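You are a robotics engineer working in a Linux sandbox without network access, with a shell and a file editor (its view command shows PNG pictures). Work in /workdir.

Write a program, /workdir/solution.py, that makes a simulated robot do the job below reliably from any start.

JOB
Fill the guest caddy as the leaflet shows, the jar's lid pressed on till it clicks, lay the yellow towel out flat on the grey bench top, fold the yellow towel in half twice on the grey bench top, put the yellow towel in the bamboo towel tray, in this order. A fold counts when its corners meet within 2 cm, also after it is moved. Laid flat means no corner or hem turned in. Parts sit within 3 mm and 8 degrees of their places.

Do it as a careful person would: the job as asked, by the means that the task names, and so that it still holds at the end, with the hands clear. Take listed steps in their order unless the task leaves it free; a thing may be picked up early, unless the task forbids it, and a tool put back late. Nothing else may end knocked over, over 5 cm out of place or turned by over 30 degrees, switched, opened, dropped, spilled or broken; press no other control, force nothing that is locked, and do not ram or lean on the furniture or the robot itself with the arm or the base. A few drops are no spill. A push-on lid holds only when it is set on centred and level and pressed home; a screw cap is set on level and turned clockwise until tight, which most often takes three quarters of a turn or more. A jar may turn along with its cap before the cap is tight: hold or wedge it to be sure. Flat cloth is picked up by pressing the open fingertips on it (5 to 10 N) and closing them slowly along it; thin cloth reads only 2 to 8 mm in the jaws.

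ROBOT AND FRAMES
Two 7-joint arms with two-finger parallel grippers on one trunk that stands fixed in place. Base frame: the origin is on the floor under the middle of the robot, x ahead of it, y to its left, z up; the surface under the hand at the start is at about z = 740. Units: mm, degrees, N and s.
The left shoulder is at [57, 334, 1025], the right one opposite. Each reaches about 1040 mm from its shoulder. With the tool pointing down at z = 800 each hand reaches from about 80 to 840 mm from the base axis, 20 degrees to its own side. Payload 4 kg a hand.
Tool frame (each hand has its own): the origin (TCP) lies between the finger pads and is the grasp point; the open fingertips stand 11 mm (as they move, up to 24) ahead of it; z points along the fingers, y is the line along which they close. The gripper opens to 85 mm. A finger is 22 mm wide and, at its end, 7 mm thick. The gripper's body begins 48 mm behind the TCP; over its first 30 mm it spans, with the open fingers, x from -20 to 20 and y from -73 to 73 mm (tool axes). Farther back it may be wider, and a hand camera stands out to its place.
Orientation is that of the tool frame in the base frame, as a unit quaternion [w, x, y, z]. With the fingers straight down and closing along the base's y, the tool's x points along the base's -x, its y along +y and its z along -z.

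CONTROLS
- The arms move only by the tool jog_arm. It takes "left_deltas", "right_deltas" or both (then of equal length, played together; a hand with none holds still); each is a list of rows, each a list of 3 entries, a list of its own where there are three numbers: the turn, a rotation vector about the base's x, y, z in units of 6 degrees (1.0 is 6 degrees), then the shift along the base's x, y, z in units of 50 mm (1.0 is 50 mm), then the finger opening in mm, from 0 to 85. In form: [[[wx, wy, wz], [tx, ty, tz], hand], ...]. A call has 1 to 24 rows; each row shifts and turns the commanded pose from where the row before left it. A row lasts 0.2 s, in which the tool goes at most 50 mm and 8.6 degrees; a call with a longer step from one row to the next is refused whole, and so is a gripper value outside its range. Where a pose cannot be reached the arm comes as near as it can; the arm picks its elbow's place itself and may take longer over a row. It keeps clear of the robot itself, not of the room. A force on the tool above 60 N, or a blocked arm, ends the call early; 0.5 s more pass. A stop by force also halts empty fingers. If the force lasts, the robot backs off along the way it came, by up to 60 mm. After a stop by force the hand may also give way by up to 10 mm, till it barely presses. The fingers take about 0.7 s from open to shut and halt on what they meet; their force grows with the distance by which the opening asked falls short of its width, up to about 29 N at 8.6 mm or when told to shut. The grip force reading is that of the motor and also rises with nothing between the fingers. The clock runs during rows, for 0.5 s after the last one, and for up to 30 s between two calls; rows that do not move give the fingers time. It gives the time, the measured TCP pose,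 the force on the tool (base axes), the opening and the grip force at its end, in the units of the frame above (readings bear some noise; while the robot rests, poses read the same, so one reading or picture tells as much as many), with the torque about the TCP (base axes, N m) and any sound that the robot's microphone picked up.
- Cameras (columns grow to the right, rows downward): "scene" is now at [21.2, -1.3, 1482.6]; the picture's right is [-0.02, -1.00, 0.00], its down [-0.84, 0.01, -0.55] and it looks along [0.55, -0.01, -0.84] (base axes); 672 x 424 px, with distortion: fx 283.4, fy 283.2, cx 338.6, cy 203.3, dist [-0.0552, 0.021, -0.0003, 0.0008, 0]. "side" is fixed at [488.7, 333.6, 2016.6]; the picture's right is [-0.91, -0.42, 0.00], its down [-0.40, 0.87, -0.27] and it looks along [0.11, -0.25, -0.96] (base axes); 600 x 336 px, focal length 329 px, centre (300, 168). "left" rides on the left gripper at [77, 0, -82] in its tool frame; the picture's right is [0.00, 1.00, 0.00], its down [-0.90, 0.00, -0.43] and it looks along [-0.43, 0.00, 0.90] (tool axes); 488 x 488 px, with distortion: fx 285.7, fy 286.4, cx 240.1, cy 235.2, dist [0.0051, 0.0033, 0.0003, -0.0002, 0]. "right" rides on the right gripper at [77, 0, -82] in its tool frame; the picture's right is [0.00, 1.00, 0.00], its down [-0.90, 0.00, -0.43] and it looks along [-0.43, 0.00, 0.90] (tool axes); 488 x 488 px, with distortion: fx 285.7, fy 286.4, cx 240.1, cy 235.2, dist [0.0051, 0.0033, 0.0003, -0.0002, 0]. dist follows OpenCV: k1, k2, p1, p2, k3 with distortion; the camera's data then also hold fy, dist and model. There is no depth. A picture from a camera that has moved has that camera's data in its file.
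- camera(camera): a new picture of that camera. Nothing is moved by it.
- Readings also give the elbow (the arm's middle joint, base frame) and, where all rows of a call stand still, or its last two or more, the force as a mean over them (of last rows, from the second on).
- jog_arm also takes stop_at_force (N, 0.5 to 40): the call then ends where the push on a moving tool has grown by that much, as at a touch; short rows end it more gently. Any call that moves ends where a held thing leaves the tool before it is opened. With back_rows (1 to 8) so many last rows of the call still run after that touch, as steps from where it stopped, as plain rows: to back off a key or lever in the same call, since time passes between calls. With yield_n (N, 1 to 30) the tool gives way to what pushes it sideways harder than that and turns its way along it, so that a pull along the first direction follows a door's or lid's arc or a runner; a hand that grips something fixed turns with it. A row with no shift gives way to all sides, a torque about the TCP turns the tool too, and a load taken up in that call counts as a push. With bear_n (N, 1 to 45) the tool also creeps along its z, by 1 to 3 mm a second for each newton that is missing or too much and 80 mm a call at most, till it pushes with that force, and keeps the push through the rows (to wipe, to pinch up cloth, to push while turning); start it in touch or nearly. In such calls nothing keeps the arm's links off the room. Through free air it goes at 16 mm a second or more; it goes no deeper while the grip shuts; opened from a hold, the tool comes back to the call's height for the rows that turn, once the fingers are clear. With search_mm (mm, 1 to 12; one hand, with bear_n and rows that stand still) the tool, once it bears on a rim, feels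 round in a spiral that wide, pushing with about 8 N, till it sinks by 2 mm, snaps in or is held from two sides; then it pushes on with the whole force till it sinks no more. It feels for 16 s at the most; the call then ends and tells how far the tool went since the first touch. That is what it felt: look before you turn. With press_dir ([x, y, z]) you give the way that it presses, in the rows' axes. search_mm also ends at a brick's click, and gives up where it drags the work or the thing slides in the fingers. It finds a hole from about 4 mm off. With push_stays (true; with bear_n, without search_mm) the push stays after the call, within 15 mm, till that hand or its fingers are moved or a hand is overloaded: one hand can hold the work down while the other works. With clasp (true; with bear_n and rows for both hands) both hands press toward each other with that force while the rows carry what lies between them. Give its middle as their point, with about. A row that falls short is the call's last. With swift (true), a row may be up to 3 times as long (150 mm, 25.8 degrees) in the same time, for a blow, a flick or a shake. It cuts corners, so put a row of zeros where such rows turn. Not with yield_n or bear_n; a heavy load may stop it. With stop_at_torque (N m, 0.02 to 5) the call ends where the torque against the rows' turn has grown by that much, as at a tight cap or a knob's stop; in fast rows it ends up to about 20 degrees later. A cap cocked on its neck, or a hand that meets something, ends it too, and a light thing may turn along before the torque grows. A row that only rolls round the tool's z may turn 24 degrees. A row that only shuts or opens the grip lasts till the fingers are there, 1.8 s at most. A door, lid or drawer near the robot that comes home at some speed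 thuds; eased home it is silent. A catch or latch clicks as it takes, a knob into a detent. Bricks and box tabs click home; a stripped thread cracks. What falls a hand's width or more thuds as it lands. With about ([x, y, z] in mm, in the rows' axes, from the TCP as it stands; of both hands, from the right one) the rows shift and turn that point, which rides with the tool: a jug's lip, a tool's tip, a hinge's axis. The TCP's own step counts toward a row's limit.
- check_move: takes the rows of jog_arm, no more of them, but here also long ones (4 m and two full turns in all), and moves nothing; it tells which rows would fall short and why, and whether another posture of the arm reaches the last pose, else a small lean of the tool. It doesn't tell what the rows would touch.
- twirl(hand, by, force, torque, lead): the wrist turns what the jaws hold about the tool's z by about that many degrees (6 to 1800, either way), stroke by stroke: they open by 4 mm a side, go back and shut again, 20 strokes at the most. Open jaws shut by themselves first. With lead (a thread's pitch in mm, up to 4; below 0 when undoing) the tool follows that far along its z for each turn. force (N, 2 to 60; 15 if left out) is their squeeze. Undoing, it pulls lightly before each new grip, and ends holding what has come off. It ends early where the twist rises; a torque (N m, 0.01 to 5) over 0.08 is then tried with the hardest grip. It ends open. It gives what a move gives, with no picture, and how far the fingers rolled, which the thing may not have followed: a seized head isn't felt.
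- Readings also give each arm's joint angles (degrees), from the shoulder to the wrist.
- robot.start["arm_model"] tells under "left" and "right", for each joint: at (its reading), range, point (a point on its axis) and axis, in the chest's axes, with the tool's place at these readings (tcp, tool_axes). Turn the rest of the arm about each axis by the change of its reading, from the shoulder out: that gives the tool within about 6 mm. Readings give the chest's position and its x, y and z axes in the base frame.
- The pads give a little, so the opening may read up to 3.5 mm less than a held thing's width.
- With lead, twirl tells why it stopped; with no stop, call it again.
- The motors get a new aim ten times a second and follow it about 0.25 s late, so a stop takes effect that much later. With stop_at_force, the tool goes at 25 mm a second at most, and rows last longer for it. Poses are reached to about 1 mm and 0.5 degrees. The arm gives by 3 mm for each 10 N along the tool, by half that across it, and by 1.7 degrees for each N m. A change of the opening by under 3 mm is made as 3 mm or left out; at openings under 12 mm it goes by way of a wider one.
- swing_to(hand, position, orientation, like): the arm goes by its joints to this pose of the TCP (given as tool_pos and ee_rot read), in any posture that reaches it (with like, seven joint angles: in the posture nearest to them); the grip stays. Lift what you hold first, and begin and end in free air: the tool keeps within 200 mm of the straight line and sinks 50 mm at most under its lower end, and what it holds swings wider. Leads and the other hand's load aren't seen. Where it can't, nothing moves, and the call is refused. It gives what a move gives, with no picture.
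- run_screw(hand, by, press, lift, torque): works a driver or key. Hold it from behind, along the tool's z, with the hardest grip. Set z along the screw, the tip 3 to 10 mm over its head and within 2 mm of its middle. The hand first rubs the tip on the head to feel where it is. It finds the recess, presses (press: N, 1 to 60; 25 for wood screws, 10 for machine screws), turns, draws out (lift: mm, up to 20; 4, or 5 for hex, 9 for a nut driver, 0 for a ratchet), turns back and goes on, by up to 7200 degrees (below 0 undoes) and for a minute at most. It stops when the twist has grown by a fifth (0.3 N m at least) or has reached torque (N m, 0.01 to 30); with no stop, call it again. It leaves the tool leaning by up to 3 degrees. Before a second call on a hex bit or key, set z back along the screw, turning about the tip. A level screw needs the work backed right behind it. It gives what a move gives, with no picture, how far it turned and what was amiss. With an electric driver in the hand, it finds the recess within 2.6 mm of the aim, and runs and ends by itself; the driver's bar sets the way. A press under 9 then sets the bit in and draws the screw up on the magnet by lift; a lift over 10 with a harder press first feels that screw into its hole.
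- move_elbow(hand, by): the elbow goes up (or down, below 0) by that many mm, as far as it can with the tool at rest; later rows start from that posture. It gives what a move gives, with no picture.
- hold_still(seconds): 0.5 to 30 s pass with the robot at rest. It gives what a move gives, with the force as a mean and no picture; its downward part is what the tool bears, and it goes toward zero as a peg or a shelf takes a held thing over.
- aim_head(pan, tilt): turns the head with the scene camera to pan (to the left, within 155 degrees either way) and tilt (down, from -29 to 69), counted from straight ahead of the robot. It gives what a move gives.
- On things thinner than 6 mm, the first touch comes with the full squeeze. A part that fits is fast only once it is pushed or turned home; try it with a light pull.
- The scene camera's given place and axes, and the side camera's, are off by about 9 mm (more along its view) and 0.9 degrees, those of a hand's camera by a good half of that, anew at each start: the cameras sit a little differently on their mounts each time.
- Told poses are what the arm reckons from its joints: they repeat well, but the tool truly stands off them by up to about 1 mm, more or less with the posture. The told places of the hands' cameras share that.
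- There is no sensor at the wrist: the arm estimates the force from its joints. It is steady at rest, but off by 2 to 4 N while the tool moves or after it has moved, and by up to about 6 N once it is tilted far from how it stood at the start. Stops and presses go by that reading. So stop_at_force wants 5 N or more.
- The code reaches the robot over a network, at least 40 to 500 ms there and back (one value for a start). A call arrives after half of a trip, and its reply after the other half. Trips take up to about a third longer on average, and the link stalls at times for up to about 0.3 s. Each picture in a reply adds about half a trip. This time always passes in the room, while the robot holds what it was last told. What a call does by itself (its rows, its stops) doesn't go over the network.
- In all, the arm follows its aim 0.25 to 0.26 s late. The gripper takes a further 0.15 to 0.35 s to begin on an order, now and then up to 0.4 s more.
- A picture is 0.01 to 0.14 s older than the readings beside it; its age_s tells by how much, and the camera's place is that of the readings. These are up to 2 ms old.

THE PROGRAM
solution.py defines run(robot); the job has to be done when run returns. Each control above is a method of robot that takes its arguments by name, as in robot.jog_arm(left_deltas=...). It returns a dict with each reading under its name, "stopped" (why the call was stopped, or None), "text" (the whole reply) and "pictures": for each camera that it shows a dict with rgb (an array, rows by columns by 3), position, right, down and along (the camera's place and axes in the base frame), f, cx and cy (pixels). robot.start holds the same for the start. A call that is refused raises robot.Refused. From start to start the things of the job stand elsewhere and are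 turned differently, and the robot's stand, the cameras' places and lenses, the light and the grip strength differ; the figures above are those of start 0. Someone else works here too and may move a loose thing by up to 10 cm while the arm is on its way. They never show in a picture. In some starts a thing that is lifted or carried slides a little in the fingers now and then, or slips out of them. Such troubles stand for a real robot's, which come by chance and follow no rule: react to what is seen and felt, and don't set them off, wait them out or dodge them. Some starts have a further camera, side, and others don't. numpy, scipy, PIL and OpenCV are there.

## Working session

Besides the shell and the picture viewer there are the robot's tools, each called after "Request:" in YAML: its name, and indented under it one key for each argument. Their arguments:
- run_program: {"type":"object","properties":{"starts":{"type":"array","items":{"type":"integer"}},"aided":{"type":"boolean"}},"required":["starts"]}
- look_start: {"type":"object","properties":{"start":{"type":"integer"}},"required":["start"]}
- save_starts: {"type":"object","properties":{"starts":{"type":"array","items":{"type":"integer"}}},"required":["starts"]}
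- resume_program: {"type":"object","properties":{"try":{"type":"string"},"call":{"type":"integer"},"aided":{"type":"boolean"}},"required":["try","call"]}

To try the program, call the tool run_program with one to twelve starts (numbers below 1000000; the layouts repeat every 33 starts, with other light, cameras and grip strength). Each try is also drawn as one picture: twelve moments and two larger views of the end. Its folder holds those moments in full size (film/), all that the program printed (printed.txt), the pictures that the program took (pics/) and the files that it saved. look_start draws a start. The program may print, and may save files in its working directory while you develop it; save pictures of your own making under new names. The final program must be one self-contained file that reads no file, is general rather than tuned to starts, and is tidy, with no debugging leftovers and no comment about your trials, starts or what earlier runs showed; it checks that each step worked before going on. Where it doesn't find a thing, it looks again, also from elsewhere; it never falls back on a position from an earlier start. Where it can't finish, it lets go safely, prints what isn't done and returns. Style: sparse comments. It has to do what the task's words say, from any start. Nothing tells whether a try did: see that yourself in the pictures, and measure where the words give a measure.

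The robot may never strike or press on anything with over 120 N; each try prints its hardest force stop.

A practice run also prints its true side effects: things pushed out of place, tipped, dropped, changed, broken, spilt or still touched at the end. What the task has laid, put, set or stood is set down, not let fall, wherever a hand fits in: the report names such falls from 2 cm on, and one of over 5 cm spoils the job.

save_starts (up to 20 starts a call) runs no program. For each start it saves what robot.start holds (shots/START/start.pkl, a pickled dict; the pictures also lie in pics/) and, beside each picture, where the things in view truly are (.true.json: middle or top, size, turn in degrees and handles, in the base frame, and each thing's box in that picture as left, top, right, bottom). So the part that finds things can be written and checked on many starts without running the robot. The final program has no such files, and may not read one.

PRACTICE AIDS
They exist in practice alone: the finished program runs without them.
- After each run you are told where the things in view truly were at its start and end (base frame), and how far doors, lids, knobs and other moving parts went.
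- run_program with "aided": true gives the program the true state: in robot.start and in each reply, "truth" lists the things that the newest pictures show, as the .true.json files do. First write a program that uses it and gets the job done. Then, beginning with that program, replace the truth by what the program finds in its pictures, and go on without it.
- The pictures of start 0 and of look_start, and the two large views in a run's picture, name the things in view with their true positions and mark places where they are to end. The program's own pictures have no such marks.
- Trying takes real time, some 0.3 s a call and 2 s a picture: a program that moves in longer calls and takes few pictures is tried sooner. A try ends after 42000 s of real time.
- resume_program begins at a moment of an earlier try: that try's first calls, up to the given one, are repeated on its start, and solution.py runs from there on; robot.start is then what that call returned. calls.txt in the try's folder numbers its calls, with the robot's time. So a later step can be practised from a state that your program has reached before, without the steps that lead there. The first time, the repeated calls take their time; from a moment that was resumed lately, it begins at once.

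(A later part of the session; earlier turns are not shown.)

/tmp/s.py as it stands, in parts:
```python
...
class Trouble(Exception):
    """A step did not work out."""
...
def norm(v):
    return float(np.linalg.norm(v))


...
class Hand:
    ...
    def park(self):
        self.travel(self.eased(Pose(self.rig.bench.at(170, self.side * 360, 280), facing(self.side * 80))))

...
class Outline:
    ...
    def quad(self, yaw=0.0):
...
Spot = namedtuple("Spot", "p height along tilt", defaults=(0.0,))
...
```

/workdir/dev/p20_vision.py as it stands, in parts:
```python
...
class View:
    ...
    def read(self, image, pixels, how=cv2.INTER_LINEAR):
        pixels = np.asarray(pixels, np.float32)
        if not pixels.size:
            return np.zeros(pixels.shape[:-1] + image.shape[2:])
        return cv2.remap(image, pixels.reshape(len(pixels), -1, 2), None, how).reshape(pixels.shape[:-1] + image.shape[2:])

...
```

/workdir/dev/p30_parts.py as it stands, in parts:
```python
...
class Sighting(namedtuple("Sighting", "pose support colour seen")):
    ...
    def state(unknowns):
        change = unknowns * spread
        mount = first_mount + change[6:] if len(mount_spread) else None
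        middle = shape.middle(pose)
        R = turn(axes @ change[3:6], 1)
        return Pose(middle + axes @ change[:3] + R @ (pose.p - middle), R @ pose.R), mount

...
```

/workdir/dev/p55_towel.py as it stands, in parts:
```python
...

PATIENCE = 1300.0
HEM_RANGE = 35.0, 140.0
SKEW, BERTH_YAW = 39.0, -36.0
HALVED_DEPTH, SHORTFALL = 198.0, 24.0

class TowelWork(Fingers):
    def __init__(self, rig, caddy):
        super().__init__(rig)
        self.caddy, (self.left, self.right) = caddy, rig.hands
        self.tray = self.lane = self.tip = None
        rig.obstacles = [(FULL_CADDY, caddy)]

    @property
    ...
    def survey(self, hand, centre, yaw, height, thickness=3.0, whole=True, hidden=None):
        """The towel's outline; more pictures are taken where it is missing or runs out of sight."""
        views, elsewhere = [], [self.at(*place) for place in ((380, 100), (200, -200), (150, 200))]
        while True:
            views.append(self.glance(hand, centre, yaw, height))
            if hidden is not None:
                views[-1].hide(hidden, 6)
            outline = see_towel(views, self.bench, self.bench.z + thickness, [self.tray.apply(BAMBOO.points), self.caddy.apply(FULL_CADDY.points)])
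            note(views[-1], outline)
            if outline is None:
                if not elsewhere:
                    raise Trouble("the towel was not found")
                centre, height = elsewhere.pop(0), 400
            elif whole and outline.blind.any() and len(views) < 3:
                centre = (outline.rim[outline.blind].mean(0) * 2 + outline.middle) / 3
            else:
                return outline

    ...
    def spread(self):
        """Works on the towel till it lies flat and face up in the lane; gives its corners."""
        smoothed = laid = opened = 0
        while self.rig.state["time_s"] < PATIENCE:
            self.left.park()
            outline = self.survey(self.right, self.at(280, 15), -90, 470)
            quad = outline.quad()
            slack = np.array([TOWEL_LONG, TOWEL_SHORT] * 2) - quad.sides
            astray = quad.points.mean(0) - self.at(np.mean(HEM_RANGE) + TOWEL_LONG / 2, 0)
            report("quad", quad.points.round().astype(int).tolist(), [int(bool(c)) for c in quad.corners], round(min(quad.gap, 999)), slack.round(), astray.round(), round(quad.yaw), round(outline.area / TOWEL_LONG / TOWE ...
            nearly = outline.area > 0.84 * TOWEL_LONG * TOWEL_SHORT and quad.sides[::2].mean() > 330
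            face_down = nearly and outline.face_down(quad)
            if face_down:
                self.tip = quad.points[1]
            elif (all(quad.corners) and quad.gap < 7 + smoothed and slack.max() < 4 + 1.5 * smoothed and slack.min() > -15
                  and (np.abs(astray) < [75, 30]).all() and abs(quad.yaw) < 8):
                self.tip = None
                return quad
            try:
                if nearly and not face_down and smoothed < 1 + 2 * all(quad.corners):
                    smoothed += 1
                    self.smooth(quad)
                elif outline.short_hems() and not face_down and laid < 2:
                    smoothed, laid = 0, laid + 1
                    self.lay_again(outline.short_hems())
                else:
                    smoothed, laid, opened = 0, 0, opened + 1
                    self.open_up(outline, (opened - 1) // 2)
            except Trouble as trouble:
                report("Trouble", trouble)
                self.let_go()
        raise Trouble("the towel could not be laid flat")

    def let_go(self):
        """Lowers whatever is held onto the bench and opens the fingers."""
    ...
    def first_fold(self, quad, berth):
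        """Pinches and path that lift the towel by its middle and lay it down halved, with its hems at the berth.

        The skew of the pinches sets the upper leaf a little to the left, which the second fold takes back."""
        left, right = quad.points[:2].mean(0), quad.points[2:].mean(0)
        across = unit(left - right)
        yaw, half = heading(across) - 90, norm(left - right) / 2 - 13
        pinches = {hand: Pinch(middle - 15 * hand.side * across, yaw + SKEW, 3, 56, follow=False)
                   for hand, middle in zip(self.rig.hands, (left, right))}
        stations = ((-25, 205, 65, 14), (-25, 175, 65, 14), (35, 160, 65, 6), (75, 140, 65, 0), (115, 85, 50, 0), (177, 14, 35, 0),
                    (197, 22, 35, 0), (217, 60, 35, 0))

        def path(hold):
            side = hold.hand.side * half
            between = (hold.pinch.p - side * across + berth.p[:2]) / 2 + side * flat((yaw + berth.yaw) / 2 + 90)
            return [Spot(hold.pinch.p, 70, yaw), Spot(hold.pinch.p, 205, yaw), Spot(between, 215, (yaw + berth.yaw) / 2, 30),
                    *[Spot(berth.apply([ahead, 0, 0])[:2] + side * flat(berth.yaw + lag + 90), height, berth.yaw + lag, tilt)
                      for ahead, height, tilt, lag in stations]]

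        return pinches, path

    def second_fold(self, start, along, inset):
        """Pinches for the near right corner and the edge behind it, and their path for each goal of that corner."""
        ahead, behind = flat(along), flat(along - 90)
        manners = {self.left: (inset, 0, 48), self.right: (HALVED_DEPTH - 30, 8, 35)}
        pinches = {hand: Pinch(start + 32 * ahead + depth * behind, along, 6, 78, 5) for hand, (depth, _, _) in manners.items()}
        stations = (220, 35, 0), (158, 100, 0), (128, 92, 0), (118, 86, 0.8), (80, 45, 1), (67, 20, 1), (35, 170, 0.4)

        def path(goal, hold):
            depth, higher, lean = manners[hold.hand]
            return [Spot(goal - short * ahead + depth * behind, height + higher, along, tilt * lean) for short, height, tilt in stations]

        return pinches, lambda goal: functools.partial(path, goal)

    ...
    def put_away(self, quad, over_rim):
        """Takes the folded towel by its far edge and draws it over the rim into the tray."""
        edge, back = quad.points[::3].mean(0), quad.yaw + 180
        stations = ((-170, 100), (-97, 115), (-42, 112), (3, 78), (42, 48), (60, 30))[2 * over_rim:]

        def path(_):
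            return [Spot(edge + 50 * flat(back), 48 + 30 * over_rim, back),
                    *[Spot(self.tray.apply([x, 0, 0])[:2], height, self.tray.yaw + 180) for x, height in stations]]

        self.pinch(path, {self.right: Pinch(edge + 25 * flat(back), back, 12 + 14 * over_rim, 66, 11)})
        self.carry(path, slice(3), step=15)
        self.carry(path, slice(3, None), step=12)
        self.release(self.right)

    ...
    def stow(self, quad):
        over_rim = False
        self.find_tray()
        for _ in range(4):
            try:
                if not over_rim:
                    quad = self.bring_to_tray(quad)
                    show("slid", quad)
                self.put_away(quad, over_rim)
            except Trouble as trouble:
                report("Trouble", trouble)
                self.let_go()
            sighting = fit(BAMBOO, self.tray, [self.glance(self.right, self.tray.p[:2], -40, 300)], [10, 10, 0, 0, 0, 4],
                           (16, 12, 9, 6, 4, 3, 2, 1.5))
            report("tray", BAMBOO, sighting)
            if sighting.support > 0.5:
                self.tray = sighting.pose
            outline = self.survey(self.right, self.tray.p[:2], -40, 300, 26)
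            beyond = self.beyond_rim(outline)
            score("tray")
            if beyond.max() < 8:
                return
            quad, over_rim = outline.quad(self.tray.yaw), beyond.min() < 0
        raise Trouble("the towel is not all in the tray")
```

```bash
cd /workdir; cat dev/p35_caddy.py
```

```text
# ---------------------------------------------------------------- filling the caddy

TRAY_FLOOR, CLEAR_HEIGHT = 6.0, 100.0
PITCHES = {0: 0, 12: 0.5, -12: 0.8, 22: 1.5, -22: 2, 32: 3, -32: 3.5, 45: 5, -45: 5.5}

# Where each part belongs in the caddy's frame, and how deep it goes in there.
SEATS = {**{part: (standing(x, 70, 8), 18) for part, x in zip(BOTTLES, (-60, -20, 20, 60))},
         JAR: (standing(-40, 8, 8), 18), TUMBLER: (standing(40, 8, 8), 18), LID: (standing(-40, 8, 47.2), 6.8),
         DISH: (standing(0, -60, 8), 6), SOAP: (standing(0, -60, 12), 13)}

# The middle of the pads' contact, the line they close along, and how far they may reach below that middle.
Grip = namedtuple("Grip", "point closing width opening room cost")
GRIPS = {**dict.fromkeys(BOTTLES, [Grip((0, 0, 48), 0, 28, 40, 11, 0), Grip((0, 0, 73), 0, 19, 31, 6, 2)]),
         JAR: [Grip((0, 0, 35), 0, 48, 60, 12, 0)], TUMBLER: [Grip((0, 0, 62), 0, 50, 62, 15, 0)],
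         LID: [Grip((0, 0, 12.5), 0, 48, 60, 4, 0)],
         DISH: [Grip((0, 28, 12.8), 90, 4, 14, 4.2, 0), Grip((44, 0, 12.8), 0, 4, 14, 4.2, 1.5)],
         SOAP: [Grip((0, 0, 17), 90, 40, 48, 5, 0), Grip((0, 0, 17), 0, 70, 82, 5, 2)]}
Transfer = namedtuple("Transfer", "grip tool goal spin_from spin_to then")


@functools.cache
def gripper_balls(opening):
    """Points (x, y, z, radius) that cover the gripper and its camera."""
    palm, _, *fingers = gripper_blocks(opening, 14)
    points = np.vstack([a + t * (b - a) for part in (palm, *fingers)
                        for a, b in itertools.combinations(part, 2) for t in (0, 0.25, 0.5, 0.75, 1)])
    points = np.unique(points.round(1), axis=0)
    return np.vstack([np.c_[points, np.zeros(len(points))], TOOL_BALLS[TOOL_BALLS[:, 2] < -90]])


def upright(pose):
    return pose.R[2, 2] > 0.8


def lying(part, z):
    """The pose of a round part on its side, with its middle over the origin."""
    return Pose(vec(-part.size[2] / 2, 0, z + part.size[0]), turn(Y, 90))


def spun(pose, degrees):
    return pose @ standing(0, 0, 0, degrees)


class CaddyWork:
    def __init__(self, rig):
        self.rig, self.hand = rig, rig.left
        self.caddy, self.loose, self.placed, self.last_seen = None, {}, {}, {}
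        self.spoilt = {part: [] for part in PARTS}

    @property
    def bench(self):
        return self.rig.bench

    def things(self):
        return {**self.loose, **{part: self.caddy @ pose for part, pose in self.placed.items()}}

    def seat(self, part):
        seat, under = SEATS[part][0], {LID: JAR, SOAP: DISH}.get(part)
        if under in self.placed:
            seat = Pose(vec(self.placed[under].p[:2], seat.p[2]), seat.R)
        return self.caddy @ seat

    def seated(self, part, pose):
        seat = self.seat(part)
        return (norm((pose.p - seat.p)[:2]) < 2.4 and abs(pose.p[2] - seat.p[2]) < 3 and pose.R[2, 2] > 0.997
                and (not part.period or abs(wrap(pose.yaw - seat.yaw, part.period)) < 5))

    # ---- looking

    def masked(self, view, shape, held=()):
        """The view without the things that may stand in front of a shape."""
        view, eye, things = copy.copy(view), view.camera().p, self.things()
        view.free = view.free.copy()
        for other, pose in [*things.items(), *held]:
            if shape is CADDY or (other is not shape and shape in things and (other, shape) not in ((JAR, LID), (DISH, SOAP))
                                  and norm((pose.p - eye)[:2]) < norm((things[shape].p - eye)[:2])):
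                view.hide(pose.apply(other.points), 5)
        return view

    def twins(self, part):
        return [(other, pose) for other, pose in self.things().items() if other is not part and other.hue == part.hue]

    def find_caddy(self):
        for x, y, yaw in ((370, 160, 25), (330, 0, 0), (330, 300, 70)):
            view = self.hand.look_at(self.bench.at(x, y), yaw, 0, 430)
            if self.placed and self.check_caddy(view):
                return
            sighting = search(CADDY, [view], standing(0, 0, self.bench.z))
            report("find", CADDY, sighting)
            if sighting.good:
                self.caddy = sighting.pose.at_height(self.bench.z)
                return
        raise Trouble("the caddy was not found")

    def calibrate(self):
        """Sets the seats of both hand cameras by the empty caddy."""
        left, right = self.rig.hands
        right.park()
        self.find_caddy()
        self.caddy = calibrate(left, self.caddy, ((-25, 20), (25, -5), (70, 22), (115, 0)))
        left.park()
        calibrate(right, self.caddy, ((20, 20), (65, 32), (100, 12)))
        right.park()

    def survey(self):
        views = [self.hand.look_at(self.bench.at(440, 430, 30), yaw, pitch, 300) for yaw, pitch in ((90, 8), (40, 18))]
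        self.rig.resurvey(views)
        for part in sorted(PARTS, key=lambda part: -part.reach):
            sighting = search(part, views, standing(0, 0, self.bench.z + TRAY_FLOOR), taken=self.twins(part))
            report("survey", part, sighting)
            if sighting.merit > 0.6:
                self.loose[part] = sighting.pose

    def sight(self, part, views, centre=None, radius=np.inf):
        """Finds a part that may stand, lie or lean anywhere."""
        def at(height, *region):
            rests = [standing(0, 0, self.bench.z + height), lying(part, self.bench.z + height)][:1 + (part.size[2] > 40)]
            return [search(part, views, rest, *region, self.twins(part)) for rest in rests]

        sightings = at(0, centre, radius) + at(TRAY_FLOOR, centre, radius)
        if centre is None or norm((centre - self.caddy.p)[:2]) < CADDY.reach + radius:
            for height in {14, 26, SEATS[part][0].p[2]}:
                sightings += at(height, *((self.caddy.p, CADDY.reach) if centre is None else (centre, radius)))
        sightings.sort(key=lambda sighting: -sighting.merit)
        free = best_of(fit(part, sighting.pose, views, [4, 4, 6, 8, 8, 8], (9, 7, 5, 4, 3, 2, 1.5)) for sighting in sightings[:3])
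        report("level", part, sightings[0], sightings[0].pose.R[:, 2])
        report("free", part, free, free.pose.R[:, 2])
        return free if free.merit > sightings[0].merit + 0.07 else sightings[0]

    def find_part(self, part):
        """Looks for a part round where it last was, then all over the bench."""
        def look_round(target, manners, distance):
            target = np.clip(vec(target[:2], self.bench.z + 20), self.bench.at(60, -380), self.bench.at(520, 470, 20))
            views = []
            for yaw, pitch in manners:
                with contextlib.suppress(Trouble):
                    views.append(self.hand.look_at(target, yaw, pitch, distance))
            return views or [self.hand.look()]

        targets = [self.bench.at(*place) for place in ((430, 420), (370, 180), (150, 380), (150, 80), (400, -120))]
        for target in [self.last_seen[part]] * (part in self.last_seen) + targets:
            sighting = self.sight(part, look_round(target, ((80, 8), (20, 8)), 340))
            if sighting.merit > 0.42:
                centre = part.middle(sighting.pose)
                sighting = self.sight(part, look_round(centre, ((-10, 20), (50, 0), (105, 20)), 250), centre, 25)
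                if sighting.merit > 0.58:
                    self.loose[part] = sighting.pose
                    return
        raise Trouble(f"the {part.name} was not found")

    def check_caddy(self, view, held=()):
        """Takes up the caddy's place from a picture; false if it is not to be seen there."""
        hidden = self.masked(view, CADDY, held)
        sighting = fit(CADDY, self.caddy, [hidden], [1, 1, 0, 0, 0, 0.7])
        moved = fit(CADDY, self.caddy, [hidden], [8, 8, 0, 0, 0, 4], (14, 10, 7, 5, 3, 2, 1.5))
        report("caddy", CADDY, sighting, sighting.pose.p - self.caddy.p, round(moved.support, 2), moved.pose.p - self.caddy.p)
        if moved.support > sighting.support + 0.05:
            sighting = moved
        if sighting.support < 0.6:
            before, self.caddy = self.caddy, search(CADDY, [view], standing(0, 0, self.bench.z), self.caddy.p, 150).pose
            sighting = fit(CADDY, self.caddy, [self.masked(view, CADDY, held)])
            self.caddy = before
            report("caddy again", CADDY, sighting)
        if sighting.support < 0.6 or sighting.seen < 0.12:
            return False
        if sighting.seen > 0.36 or sighting.pose.steps_to(self.caddy, 2.5, 1.5) > 1:
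            self.caddy = sighting.pose
        return True

    def confirm(self, part):
        """Looks whether a part sits in its place."""
        yaw = np.clip(wrap(self.hand.pose.yaw + 135) + 45, -20, 110)
        for yaw in (yaw, yaw + 70 * np.sign(45.5 - yaw)):
            view = self.hand.look_at(self.caddy.p + 25 * Z, yaw, 8, 250)
            self.placed[part] = self.caddy.inverse() @ self.seat(part)
            if self.check_caddy(view):
                sighting = fit(part, self.seat(part), [self.masked(view, part)], [2, 2, 0, 0, 0, 2 * bool(part.period)], (5, 4, 3, 2, 1.5))
                report("placed", part, sighting, self.caddy.inverse().apply(sighting.pose.p) - SEATS[part][0].p)
                if sighting.good and self.seated(part, sighting.pose):
                    self.placed[part] = self.placed[part].blend(self.caddy.inverse() @ sighting.pose, 0.5)
                    return
        del self.placed[part]
        raise Trouble(f"the {part.name} is not in its place")

    # ---- planning

    def clearance(self, tool, opening, part, floor):
        balls = gripper_balls(opening)
        points, radii = tool.apply(balls[:, :3]), balls[:, 3]
        gaps = [self.bench.room(points) - 5, points[:, 2] - floor, CADDY.distance(self.caddy, points)]
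        gaps += [other.distance(pose, points) for other, pose in self.things().items()
                 if other is not part and norm((pose.p - tool.p)[:2]) < 180]
        gaps = np.min(gaps, axis=0) - radii
        return gaps.min(), gaps[points[:, 2] > points[:, 2].min() + 14].min()

    def lifted(self, tool, pose):
        return tool.shifted(Z * (self.bench.z + CLEAR_HEIGHT + 25 * (not upright(pose)) - pose.p[2]))

    def free_spot(self, part):
        others = [(CADDY, self.caddy), *[thing for thing in self.things().items() if thing[0] is not part]]
        spots = np.array([self.bench.at(x, y) for x in (170, 120) for y in (330, 270, 390)])
        room = np.min([shape.distance(pose, spots) for shape, pose in others], axis=0)
        return standing(*spots[np.minimum(room, 150).argmax()])

    def choose(self, part):
        """A part that lies is stood up first, or before that laid where it can be."""
        if upright(self.loose[part]):
            transfer = self.plan(part, self.seat(part), PITCHES)
        else:
            spot = self.free_spot(part)
            transfer = (self.plan(part, spot, {45: 0, -45: 0, 58: 1, -58: 1})
                        or self.plan(part, standing(*spot.p[:2], 0, 250) @ lying(part, spot.p[2]), {90: 0, -90: 0, 70: 1, -70: 1, 110: 1, -110: 1}))
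        if transfer is None:
            raise Trouble(f"there is no way to take the {part.name}")
        return transfer

    def plan(self, part, goal, pitches):
        """The grip and the turns about the part's axis that best suit both ends of its way."""
        hand, source = self.hand, self.loose[part]
        floor = min(source.p[2], source.apply(part.points)[:, 2].min()) + 1

        def options(pose, tool, grip, floor):
            for spin in range(0, 360, part.period or 15):
                down = spun(pose, spin) @ tool
                wrists = [at.apply([0, 0, -hand.chain.lengths[2]]) for at in (down, self.lifted(down, pose))]
                span = max(norm(wrist - hand.chain.shoulder) for wrist in wrists)
                room = self.bench.room(wrists[0]) - 46
                if span < 722 and room > 15 and down.R[2, 2] < -0.5:
                    tips, rest = self.clearance(down, grip.opening, part, floor)
                    tight = tips < (-3 if part is SOAP else 0.5) or rest < 2
                    if min(tips, rest) > -4:
                        yield max(0, span - 685) / 10 + max(0, 12 - rest) / 2.5 + max(0, 60 - room) / 15 + 6 * tight, spin, down

        ranked, spoilt = [], self.spoilt[part]
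        for grip, side, pitch in itertools.product(GRIPS[part], (90, -90) if part is DISH else (90,), pitches):
            R = facing(grip.closing + side, pitch)
            sine, cosine = sorted(np.abs(R[2, ::2]))
            beyond = (grip.room - 11 * sine) / cosine
            tool = Pose(grip.point + (beyond - tip_ahead(grip.width)) * R[:, 2], R)
            ends = list(options(goal, tool, grip, self.bench.z))
            for a, b in itertools.product(options(source, tool, grip, floor) if ends else (), ends):
                turning = norm(rotvec(b[2].R @ a[2].R.T))
                aside = norm((b[2].apply([60, 0, 0]) - self.caddy.p)[:2]) * upright(source)
                cost = grip.cost + pitches[pitch] * max(1, 8 / grip.room) + a[0] + b[0] + turning / 120 + aside / 100
                cost += 3 * sum(a[2].steps_to(failed, 12, 25) < 1 for failed in spoilt)
                if turning < 165:
                    ranked.append((cost + norm(rotvec(a[2].R @ hand.pose.R.T)) / 200, grip, tool, a, b))
        best, chosen = np.inf, None
        for tried, (cost, grip, tool, a, b) in enumerate(sorted(ranked, key=lambda entry: entry[0])[:150]):
            if cost >= best or (chosen and tried > 25):
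                break
            then = [a[2], self.lifted(a[2], source), self.lifted(b[2], goal), b[2]]
            strain = hand.route(then[1], then)[0]
            if strain < 10 and cost + strain < best:
                best, chosen = cost + strain, Transfer(grip, tool, goal, a[1], b[1], then)
                note = (round(cost, 1), round(strain, 1), grip.point, 'pitch', round(np.degrees(np.arccos(-tool.R[2, 2]))), 'yaw', round(wrap(a[2].yaw + 180)), round(wrap(b[2].yaw + 180)), tried)
        report("plan", part.name, chosen and note)
        return chosen

    # ---- handling

    def holding(self, grip):
        return max(1.5, grip.width - 5) < self.hand.opening < grip.width + 3

    def rise(self):
        pose = self.hand.pose
        self.hand.move(pose.at_height(max(pose.p[2], self.bench.z + CLEAR_HEIGHT + 35)), may_stop=True, roughly=True)

    def let_go(self, grip):
        self.hand.set_grip(grip.opening)
        self.rise()

    def take(self, part):
        """Grips a part; gives the chosen transfer and the part's pose in the tool frame."""
        hand = self.hand
        for _ in range(3):
            before = self.loose[part]
            middle = self.last_seen[part] = part.middle(before)
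            transfer = self.choose(part)
            hand.travel(transfer.then[1], transfer.then, grip=85)
            sighting = search(part, [self.masked(hand.look(), part)], before.shifted(-middle * [1, 1, 0]), middle, 8)
            report("hover", part, sighting, sighting.pose.p - before.p)
            if not sighting.good:
                self.spoilt[part].append(transfer.then[0])
                raise Trouble(f"the {part.name} is not where it was")
            spin = heading(sighting.pose.R.T @ before.R[:, 0])
            self.loose[part] = pose = spun(sighting.pose, spin - wrap(spin, part.period or 1e-6))
            if pose.steps_to(before, 6, 5) < 1:
                break
        else:
            raise Trouble(f"the {part.name} does not keep its place")
        down = spun(pose, transfer.spin_from) @ transfer.tool
        top = pose.apply(part.points)[:, 2].max() - pose.apply(transfer.grip.point)[2]
        hand.move(down.shifted(Z * max(25, top + 22)), grip=transfer.grip.opening)
        hand.move(down, step=5, stop_at_force=10)
        if self.rig.stopped:
            self.spoilt[part].append(down)
            raise Trouble(f"something is in the way at the {part.name}")
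        hand.home_in(down, 0.6, 2)
        hand.set_grip(0)
        report("grip", part.name, hand.opening, (hand.pose.p - down.p))
        if not self.holding(transfer.grip):
            self.spoilt[part].append(down)
            self.let_go(transfer.grip)
            raise Trouble(f"the {part.name} was missed")
        # The pads centre the part between them and leave it where it was along them.
        held, ideal = hand.pose.inverse() @ spun(pose, transfer.spin_from), transfer.tool.inverse()
        return transfer, Pose(vec(held.p[0], ideal.p[1], held.p[2]), ideal.R)

    def gauge(self, part, held, view):
        """How a part really sits in the fingers."""
        tool = self.hand.pose
        steady = fit(part, tool @ held, [view], [0.6, 0.6, 0.5, 0.15, 0.4, 0.4], axes=tool.R)
        slid = max((fit(part, (tool @ held).shifted(-sunk * Z), [view], [3, 0.7, 5, 0.2, 5, 0.7], (10, 7, 5, 3, 2, 1.5), tool.R)
                    for sunk in (0, 7, 14, 21) if sunk < part.size[2] / 2), key=lambda sighting: sighting.support)
        for name, s in (("gauge", steady), ("gauge wide", slid)):
            report(name, part, s, (tool.inverse() @ s.pose).p - held.p, rotvec((tool.inverse() @ s.pose).R @ held.R.T))
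        return tool.inverse() @ (slid if slid.support > steady.support + 0.12 else steady).pose

    def insert(self, part, transfer, held):
        """Carries the held part over its place, looks, and lowers it in."""
        hand, depth = self.hand, SEATS[part][1]
        for _ in range(4):
            seat = spun(self.seat(part), transfer.spin_to)
            hand.move(self.lifted(seat @ held.inverse(), seat), step=30)
            view = hand.look()
            if not self.holding(transfer.grip):
                raise Trouble(f"the {part.name} slipped out")
            held = self.gauge(part, held, view)
            if not self.check_caddy(view, [(part, hand.pose @ held)]):
                raise Trouble("the caddy is not where it was")
            if norm(self.seat(part).p - seat.p) > 6:
                continue
            home = spun(self.seat(part), transfer.spin_to) @ held.inverse()
            above = home.shifted(Z * (depth + 4))
            hand.move(above, step=20)
            hand.home_in(above, 0.35)
            hand.move(home.shifted(-2 * Z), step=2.5, stop_at_force=6)
            report("insert", part.name, hand.pose.p - home.p, hand.force, bool(self.rig.stopped))
            if 3.5 < hand.pose.p[2] - home.p[2] < depth + 4 and part is not SOAP:
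                hand.stay(2, bear_n=8, search_mm=4, **PRESS)
                report("search", part.name, hand.pose.p - home.p, hand.force)
            if hand.pose.p[2] - home.p[2] < max(3.5, depth / 2.5):
                return
            hand.move(self.lifted(hand.pose, seat))
        raise Trouble(f"the {part.name} does not go in")

    def set_down(self, tool, pose):
        self.hand.move(self.lifted(tool, pose), step=25)
        self.hand.move(tool.shifted(18 * Z), step=20)
        self.hand.move(tool.shifted(-6 * Z), step=3, stop_at_force=6)

    def put(self, part):
        """Brings a standing part to its place, or a lying one a step on."""
        hand = self.hand
        transfer, held = self.take(part)
        source, down = self.loose.pop(part), hand.pose
        try:
            hand.move(self.lifted(down, source), step=25)
            if upright(source):
                self.insert(part, transfer, held)
            else:
                self.set_down(spun(transfer.goal, transfer.spin_to) @ held.inverse(), transfer.goal)
                self.loose[part] = transfer.goal
        except Trouble:
            self.rig.wait(1)
            if self.holding(transfer.grip):
                self.rise()
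                self.set_down(down, source)
            raise
        finally:
            self.last_seen[part] = hand.pose.apply([0, 0, 20])
            self.let_go(transfer.grip)

    def press_lid(self):
        """Pushes on the middle of the lid with shut fingers till it clicks."""
        hand, top = self.hand, self.things()[LID].apply(LID.size * Z)
        options = sorted((hand.eased(Pose(top + 24 * Z, facing(yaw))) for yaw in range(-90, 181, 15)),
                         key=lambda pose: norm(rotvec(pose.R @ hand.pose.R.T)))
        down = next((pose for pose in options if hand.route(pose.shifted(70 * Z), [pose])[0] < 6), None)
        if down is None:
            raise Trouble("there is no way to press the lid")
        hand.travel(down.shifted(70 * Z), [down], grip=0)
        hand.move(down.shifted(8 * Z), step=20)
        hand.home_in(down.shifted(8 * Z), 0.7, 2)
        hand.move(down.shifted(-4 * Z), step=3, stop_at_force=6)
        report("touch", hand.pose.p - down.p, hand.force)
        for force in (20, 33, 45):
            if not self.clicked():
                hand.stay(6, bear_n=force, push_stays=True, **PRESS)
                report("press", force, hand.pose.p - down.p, hand.force, self.rig.sounds)
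        if not self.clicked():
            hand.shift(-2.5 * Z, may_stop=True)
            report("press more", hand.pose.p - down.p, hand.force, self.rig.sounds)
        self.rise()
        if not self.clicked():
            del self.placed[LID]
            raise Trouble("the lid did not click")

    def clicked(self):
        return any("snap" in sound or "click" in sound for sound in self.rig.sounds)

    def fit_part(self, part):
        if part not in self.loose:
            self.find_part(part)
        for _ in range(3):
            if part in self.loose and (part is LID and not self.clicked() or not self.seated(part, self.loose[part])):
                self.put(part)
        self.loose.pop(part, None)
        self.confirm(part)
        if part is LID and not self.clicked():
            self.press_lid()
            self.confirm(part)

    def fill(self):
        def mend():
            self.loose.pop(part, None)
            self.placed.pop(part, None)
            self.rise()
            self.find_caddy()

        persist(self.calibrate, 3)
        self.survey()
        for part in PARTS:
            self.rig.sounds.clear()
            persist(lambda: self.fit_part(part), 5, mend)
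```

```bash
cd /workdir; for s in 267 268 273 275; do grep -m1 -B1 "the arm was bloc" runs/073_start$s/log.txt | cut -c1-260; done; for s in 267 268 271 273 275; do grep -B4 "twist -18 laid1" runs/073_start$s/log.txt | head -1 | cut -c1-220; done; grep -B4 "twist 0 laid0" runs/073_start264/log.txt | head -1 | cut -c1-220; awk '/SCORE flat/{f=1} f' runs/073_start265/log.txt | sed -n 4,12p | cut -c1-240
```

```text
OFFS hang2 L-29 +7 +0 R-24 +5+19 w 295 298 top 961.0
#110 jog_a t=266.1 w=1814  l [ 467.5 -121.2  911.5] j[ 52  64 -23  32  38 104  88] F[ 1.3 -0.7 -1.7] o3.6 r [ 328.5 -342.1  911.7] j[ -41   47   -6  104  -27   88 -108] F[2.2 5.7 1.2] o3.6 stopped in row 11 (right hand): the arm was blocked (forearm on somethi
OFFS hang2 L -5 +3 +2 R-25 +6+18 w 297 295 top 959.0
#108 jog_a t=321.4 w=2309  l [463.5 -73.2 913.7] j[ 47  62 -30  40  43 107  84] F[-1.9 -2.2 -0.4] o2.8 r [ 321.2 -293.9  911.2] j[-24  44  12 111 -36  90 -98] F[2.2 0.6 0.9] o3.6 stopped in row 11 (right hand): the arm was blocked (forearm on something outside
OFFS hang2 L-18 +9 +3 R-40 +9+15 w 295 297 top 961.0
#108 jog_a t=260.3 w=1964  l [472.5 -75.4 912.8] j[ 47  64 -30  37  44 108  86] F[-1.5 -0.1  2.9] o3.3 r [ 328.8 -293.8  910. ] j[-24  44  12 110 -37  90 -98] F[-1.5  1.3 -0.9] o3.3 stopped in row 11 (right hand): the arm was blocked (forearm on something outs
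OFFS hang2 L -8 +8 +4 R-23 +7+13 w 295 296 top 961.0
#163 jog_a t=437.2 w=3325  l [474.  -73.8 912.5] j[ 49  63 -22  37  38 106  89] F[1.  0.8 1. ] o3.7 r [ 333.7 -292.   908.5] j[-23  45  12 110 -38  91 -98] F[ 0.4  0.4 -0.2] o3.7 stopped in row 11 (right hand): the arm was blocked (forearm on something outside
#103 jog_a t=257.2 w=1684  l [ 561.  -182.4  779.7] j[ 41  72 -27  34  32  75  85] F[-0.4  0.   1.1] o3.6 r [ 414.1 -409.2  779.4] j[ -30   52   -5   93  -13   68 -110] F[3.  5.5 1.5] o3.6  
#101 jog_a t=309.9 w=2159  l [ 558.8 -132.7  780.1] j[ 37  72 -33  37  38  80  84] F[-1.9 -2.3  1.3] o2.8 r [ 410.5 -358.1  780.2] j[ -13   50   13   99  -29   68 -100] F[2.  0.9 1.1] o3.6  
#101 jog_a t=250.4 w=1666  l [ 559.1 -127.9  781.2] j[ 37  75 -40  32  44  86  84] F[-0.9  1.2  2.3] o3.6 r [ 411.6 -352.   779.4] j[ -14   49   10   99  -28   66 -102] F[-0.2  2.9  0.7] o3.6  
#101 jog_a t=252.1 w=1845  l [ 564.  -133.7  780.6] j[ 38  73 -33  34  39  82  85] F[-1.7 -0.5  2. ] o3.3 r [ 417.6 -357.8  780.1] j[ -12   50   14   97  -29   69 -101] F[-0.3  3.4 -0.5] o3.3  
#156 jog_a t=428.4 w=3243  l [ 566.7 -131.8  780.4] j[ 39  72 -26  35  31  80  87] F[-0.2 -0.1  2.2] o3.7 r [ 420.6 -353.6  779.9] j[ -11   50   14   97  -30   69 -101] F[ 0.5 -0.8  0.1] o3.7  
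#89 jog_a t=229.0 w=1433  l [ 573.9 -126.9  780.8] j[ 31  76 -46  31  41  84  75] F[-0.3  0.8  2.9] o3.1 r [ 425.6 -352.3  779.6] j[-10  52   8  90 -18  72 -99] F[0.3 0.9 1. ] o4.5  
#99 jog_a t=278.0 w=1729  l [541.  -24.7 898.3] j[ 31  47 -12  64   9  70   9] F[ 0.5 -2.   0.6] o56.0  
#100 jog_a t=279.8 w=1737  l [542.  -26.8 768.9] j[ 31  56 -10  71  11  54   8] F[-0.2  0.9  1.4] o56.0 r [ 541.8 -293.6  768.3] j[-10  47 -23  98  26  41 103] F[ 3.2 -1.   0.2] o56.0  
#101 jog_a t=281.1 w=1751 {'bear_n': 10.0, 'press_dir': [0, 0, -1]} l [541.8 -26.9 762.5] j[ 31  56 -10  71  11  53   8] F[-1.   1.2  9.5] o56.4 r [ 542.2 -293.9  763.2] j[-10  47 -22  98  26  40 102] F[ 0.6 -0.5  7.2] o56.8  
#102 jog_a t=284.3 w=1795 {'bear_n': 10.0, 'press_dir': [0, 0, -1]} l [542.  -29.9 768. ] j[ 31  56 -11  71  10  54   8] F[0.4 0.2 4. ] o12.4 r [ 544.1 -291.7  768.4] j[-10  47 -23  98  26  40 103] F[1.5 0.2 2. ] o24.8 stopped in row 6 (rig
#103 jog_a t=286.7 w=1830 {'bear_n': 10.0, 'press_dir': [0, 0, -1]} l [542.9 -31.4 768. ] j[ 31  56 -11  71  11  53   8] F[0.7 0.5 3.9] o11.2 r [ 545.6 -291.7  768.5] j[-11  47 -23  98  26  40 103] F[-0.3  1.7  2. ] o13.6 stopped in row 4 (
  > pinched [13.6, 11.2]
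#104 jog_a t=291.1 w=1882  l [387.6   2.7 972.5] j[ 19  51 -36  59   3 102  70] F[-2.2  0.   1.4] o4.0 r [ 294.3 -252.   965.2] j[-15  44 -18  96 -13 100  68] F[ 1.5 -2.2  1.3] o0.0 stopped in row 18 (right hand): the held thing left the to
  > Trouble stopped in row 18 (right hand): the held thing left the tool; the commanded pose is now the measured one
#105 jog_a t=292.9 w=1907  l [ 374.3 -109.6  789.6] j[ 40  50 -25  85  24  50  52] F[ 0.2 -0.5  2.3] o3.6  
```

```bash
cd /workdir; grep -E "^#10[23] " runs/073_start265/log.txt | cut -c225-400; grep -h "bear_n" runs/07[23]_start*/log.txt runs/062*/log.txt | grep -o "stopped in row.*" | sed 's/row [0-9]*/row/' | cut -c1-90 | sort | uniq -c; grep -h "> pinched" -B1 runs/07[23]_start*/log.txt | grep -c "bear_n"
python3 - <<'EOF'
s=open('dev/p55_towel.py').read()
def rep(a,b):
    global s
    assert s.count(a)==1,(a,s.count(a)); s=s.replace(a,b)
rep('PATIENCE = 1300.0','PATIENCE = 950.0')
rep('SKEW, BERTH_YAW = 39.0, -36.0','SKEW, TWIST, BERTH_YAW = 39.0, -14.0, -36.0')
rep('HALVED_DEPTH, SHORTFALL = 198.0, 24.0','HALVED_DEPTH, SHORTFALL = 198.0, 28.0')
rep('''        self.tray = self.lane = self.tip = None
''','''        self.tray = self.lane = self.tip = None
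        self.deadline = rig.state["time_s"] + PATIENCE
''')
rep('''        while self.rig.state["time_s"] < PATIENCE:
            self.left.park()''','''        while True:
            self.left.park()''')
rep('''                return quad
            try:
                if nearly and not face_down and smoothed < 1 + 2 * all(quad.corners):
''','''                return quad
            smoothable = nearly and not face_down and smoothed < 1 + 2 * all(quad.corners)
            if not smoothable and self.rig.state["time_s"] > self.deadline:
                raise Trouble("the towel could not be laid flat")
            try:
                if smoothable:
''')
rep('''                self.let_go()
        raise Trouble("the towel could not be laid flat")
''','''                self.let_go()
''')
rep('norm(left - right) / 2 - 13','norm(left - right) / 2 - 14.5')
rep('height, berth.yaw + lag, tilt)','height, berth.yaw + lag + TWIST, tilt)')
rep('''        stations = (220, 35, 0), (158, 100, 0), (128, 92, 0), (118, 86, 0.8), (80, 45, 1), (67, 20, 1), (35, 170, 0.4)
''','''        stations = ((220, 35, 0, 0), (158, 100, 0, 0), (128, 92, 0, 0), (118, 86, 0.8, -2), (83, 45, 1, -3), (70.5, 20, 1, -3),
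                    (38, 170, 0.4, -3))
''')
rep('''            return [Spot(goal - short * ahead + depth * behind, height + higher, along, tilt * lean) for short, height, tilt in stations]
''','''            return [Spot(goal - short * ahead + (depth + aside) * behind, height + higher, along, tilt * lean)
                    for short, height, tilt, aside in stations]
''')
rep('((-170, 100), (-97, 115), (-42, 112), (3, 78), (42, 48), (60, 30))','((-170, 100), (-97, 115), (-42, 112), (0, 80), (35, 50), (51, 30))')
rep('if beyond.max() < 8:','if beyond.max() < 10:')
open('dev/p55_towel.py','w').write(s)
EOF
sed -n 1,200p dev/p20_vision.py | grep -n "#\|\"\"\"" | cut -c1-170; grep -n "#\|\"\"\"" dev/p25_bench.py dev/p30_parts.py | cut -c1-190
```

```text
ed in row 6 (right hand): the held thing left the tool; the commanded pose is now the measured one 
opped in row 4 (left hand): the held thing left the tool; the commanded pose is now the measured one 
      1 stopped in row (left hand): the held thing left the tool; the commanded pose is now the me
      1 stopped in row (right hand): the held thing left the tool; the commanded pose is now the m
149
3:# ---------------------------------------------------------------- pictures
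10:    """Corners of convex parts that enclose the gripper, in the tool frame."""
22:    """A picture and the geometry of its camera."""
55:        """Where the rays through the pixels meet a level plane."""
77:        """The colour in which this picture shows the bench top."""
86:        """Hue and saturation as a point in the plane, with the bench's grey at its origin."""
92:        """For each of 8 directions, how many pixels away the nearest edge runs that way."""
103:        """How well edges run through the pixels, give or take slack times the tangents' length."""
110:        """A contour's pixels and normals, and which of them are in sight."""
116:        """The strongest edge within reach along each normal, and whether there is one."""
128:        """The picture laid out on a level plane, and where it is valid."""
134:    """Cells of a plan view; rows run along x and columns along y."""
dev/p25_bench.py:4:    """The bench, from the shadow lines at the foot of its side walls and the drop at its front edge."""
dev/p30_parts.py:3:# ---------------------------------------------------------------- seeing rigid things
dev/p30_parts.py:26:    """Evenly spread points on a closed line, each with its tangent."""
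dev/p30_parts.py:37:    """Convex solids (lower ones first), edges on top, and points that show the colour, which may deepen in shade.
dev/p30_parts.py:39:    The origin is under its foot."""
dev/p30_parts.py:58:        """The points and tangents, in the thing's own frame, at which a picture should show edges."""
dev/p30_parts.py:79:        """How far points lie from the boxes or cylinders that enclose the solids."""
dev/p30_parts.py:123:    """A pose, with the shares of its edges that were found, of its colour, and of it that was in sight."""
dev/p30_parts.py:139:    """Robust least squares for unknowns that each have a spread of 1 about 0."""
dev/p30_parts.py:149:    """Draws a pose onto the edges in the pictures; with mount_spread the camera's seat on the hand is fitted too."""
dev/p30_parts.py:187:    """The best sighting of a thing that lies like the pose rest, but for its place and yaw, and not where others are."""
dev/p30_parts.py:243:    # Before the camera's seat is known, a thing may seem a little higher or lower than it is.
dev/p30_parts.py:253:    """Fits the camera's seat on a hand to pictures of the caddy from several sides; gives the caddy's pose."""
```

```bash
cd /workdir; cat dev/final.py; cat dev/build.sh; cat dev/mockall.sh; wc -l dev/p*.py
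```

```text
# final.py [OUT]: the parts without their logging lines
import ast,glob,re,sys
src=''.join(open(f).read() for f in sorted(glob.glob('/workdir/dev/p[1-9][0-9]_*.py')))
def junk(n):
    if isinstance(n,ast.Expr) and isinstance(n.value,ast.Call) and getattr(n.value.func,'id','') in ('report','note','score','show'): return True
    if isinstance(n,ast.Assign) and getattr(n.targets[0],'id','')=='note': return True
    return isinstance(n,ast.For) and all(map(junk,n.body))
drop={l for n in ast.walk(ast.parse(src)) if junk(n) for l in range(n.lineno,n.end_lineno+1)}
src='\n'.join(l for i,l in enumerate(src.split('\n'),1) if i not in drop)
src=src.replace('except Trouble as trouble:','except Trouble:')
ast.parse(src); open(sys.argv[1] if len(sys.argv)>1 else '/workdir/solution.py','w').write(src); print(src.count('\n'),'lines')
#!/bin/bash
# build.sh EXPERIMENT : parts + dev logging + experiment
cd /workdir; cat dev/p[1-8][0-9]_*.py dev/dev_common.py $(for f in "$@"; do echo dev/$f; done) > solution.py
#!/bin/bash
# mockall.sh FAKE [starts] : plans of all layouts with the kinematic mock
cd /workdir; cat solution.py dev/$1 > /tmp/s.py; shift
one(){ V=0 N=$1 python3 dev/mock.py $1 /tmp/s.py > /tmp/mock_$1.txt 2>&1; }; export -f one
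echo ${@:-$(seq 0 32)} | tr ' ' '\n' | OMP_NUM_THREADS=1 xargs -P2 -I{} bash -c 'one {}'
   508 dev/p10_core.py
   144 dev/p20_vision.py
    21 dev/p25_bench.py
   261 dev/p30_parts.py
   428 dev/p35_caddy.py
   160 dev/p40_outline.py
   191 dev/p50_cloth.py
   414 dev/p55_towel.py
    25 dev/p90_main.py
    17 dev/pick.py
     6 dev/prof.py
  2175 total
```

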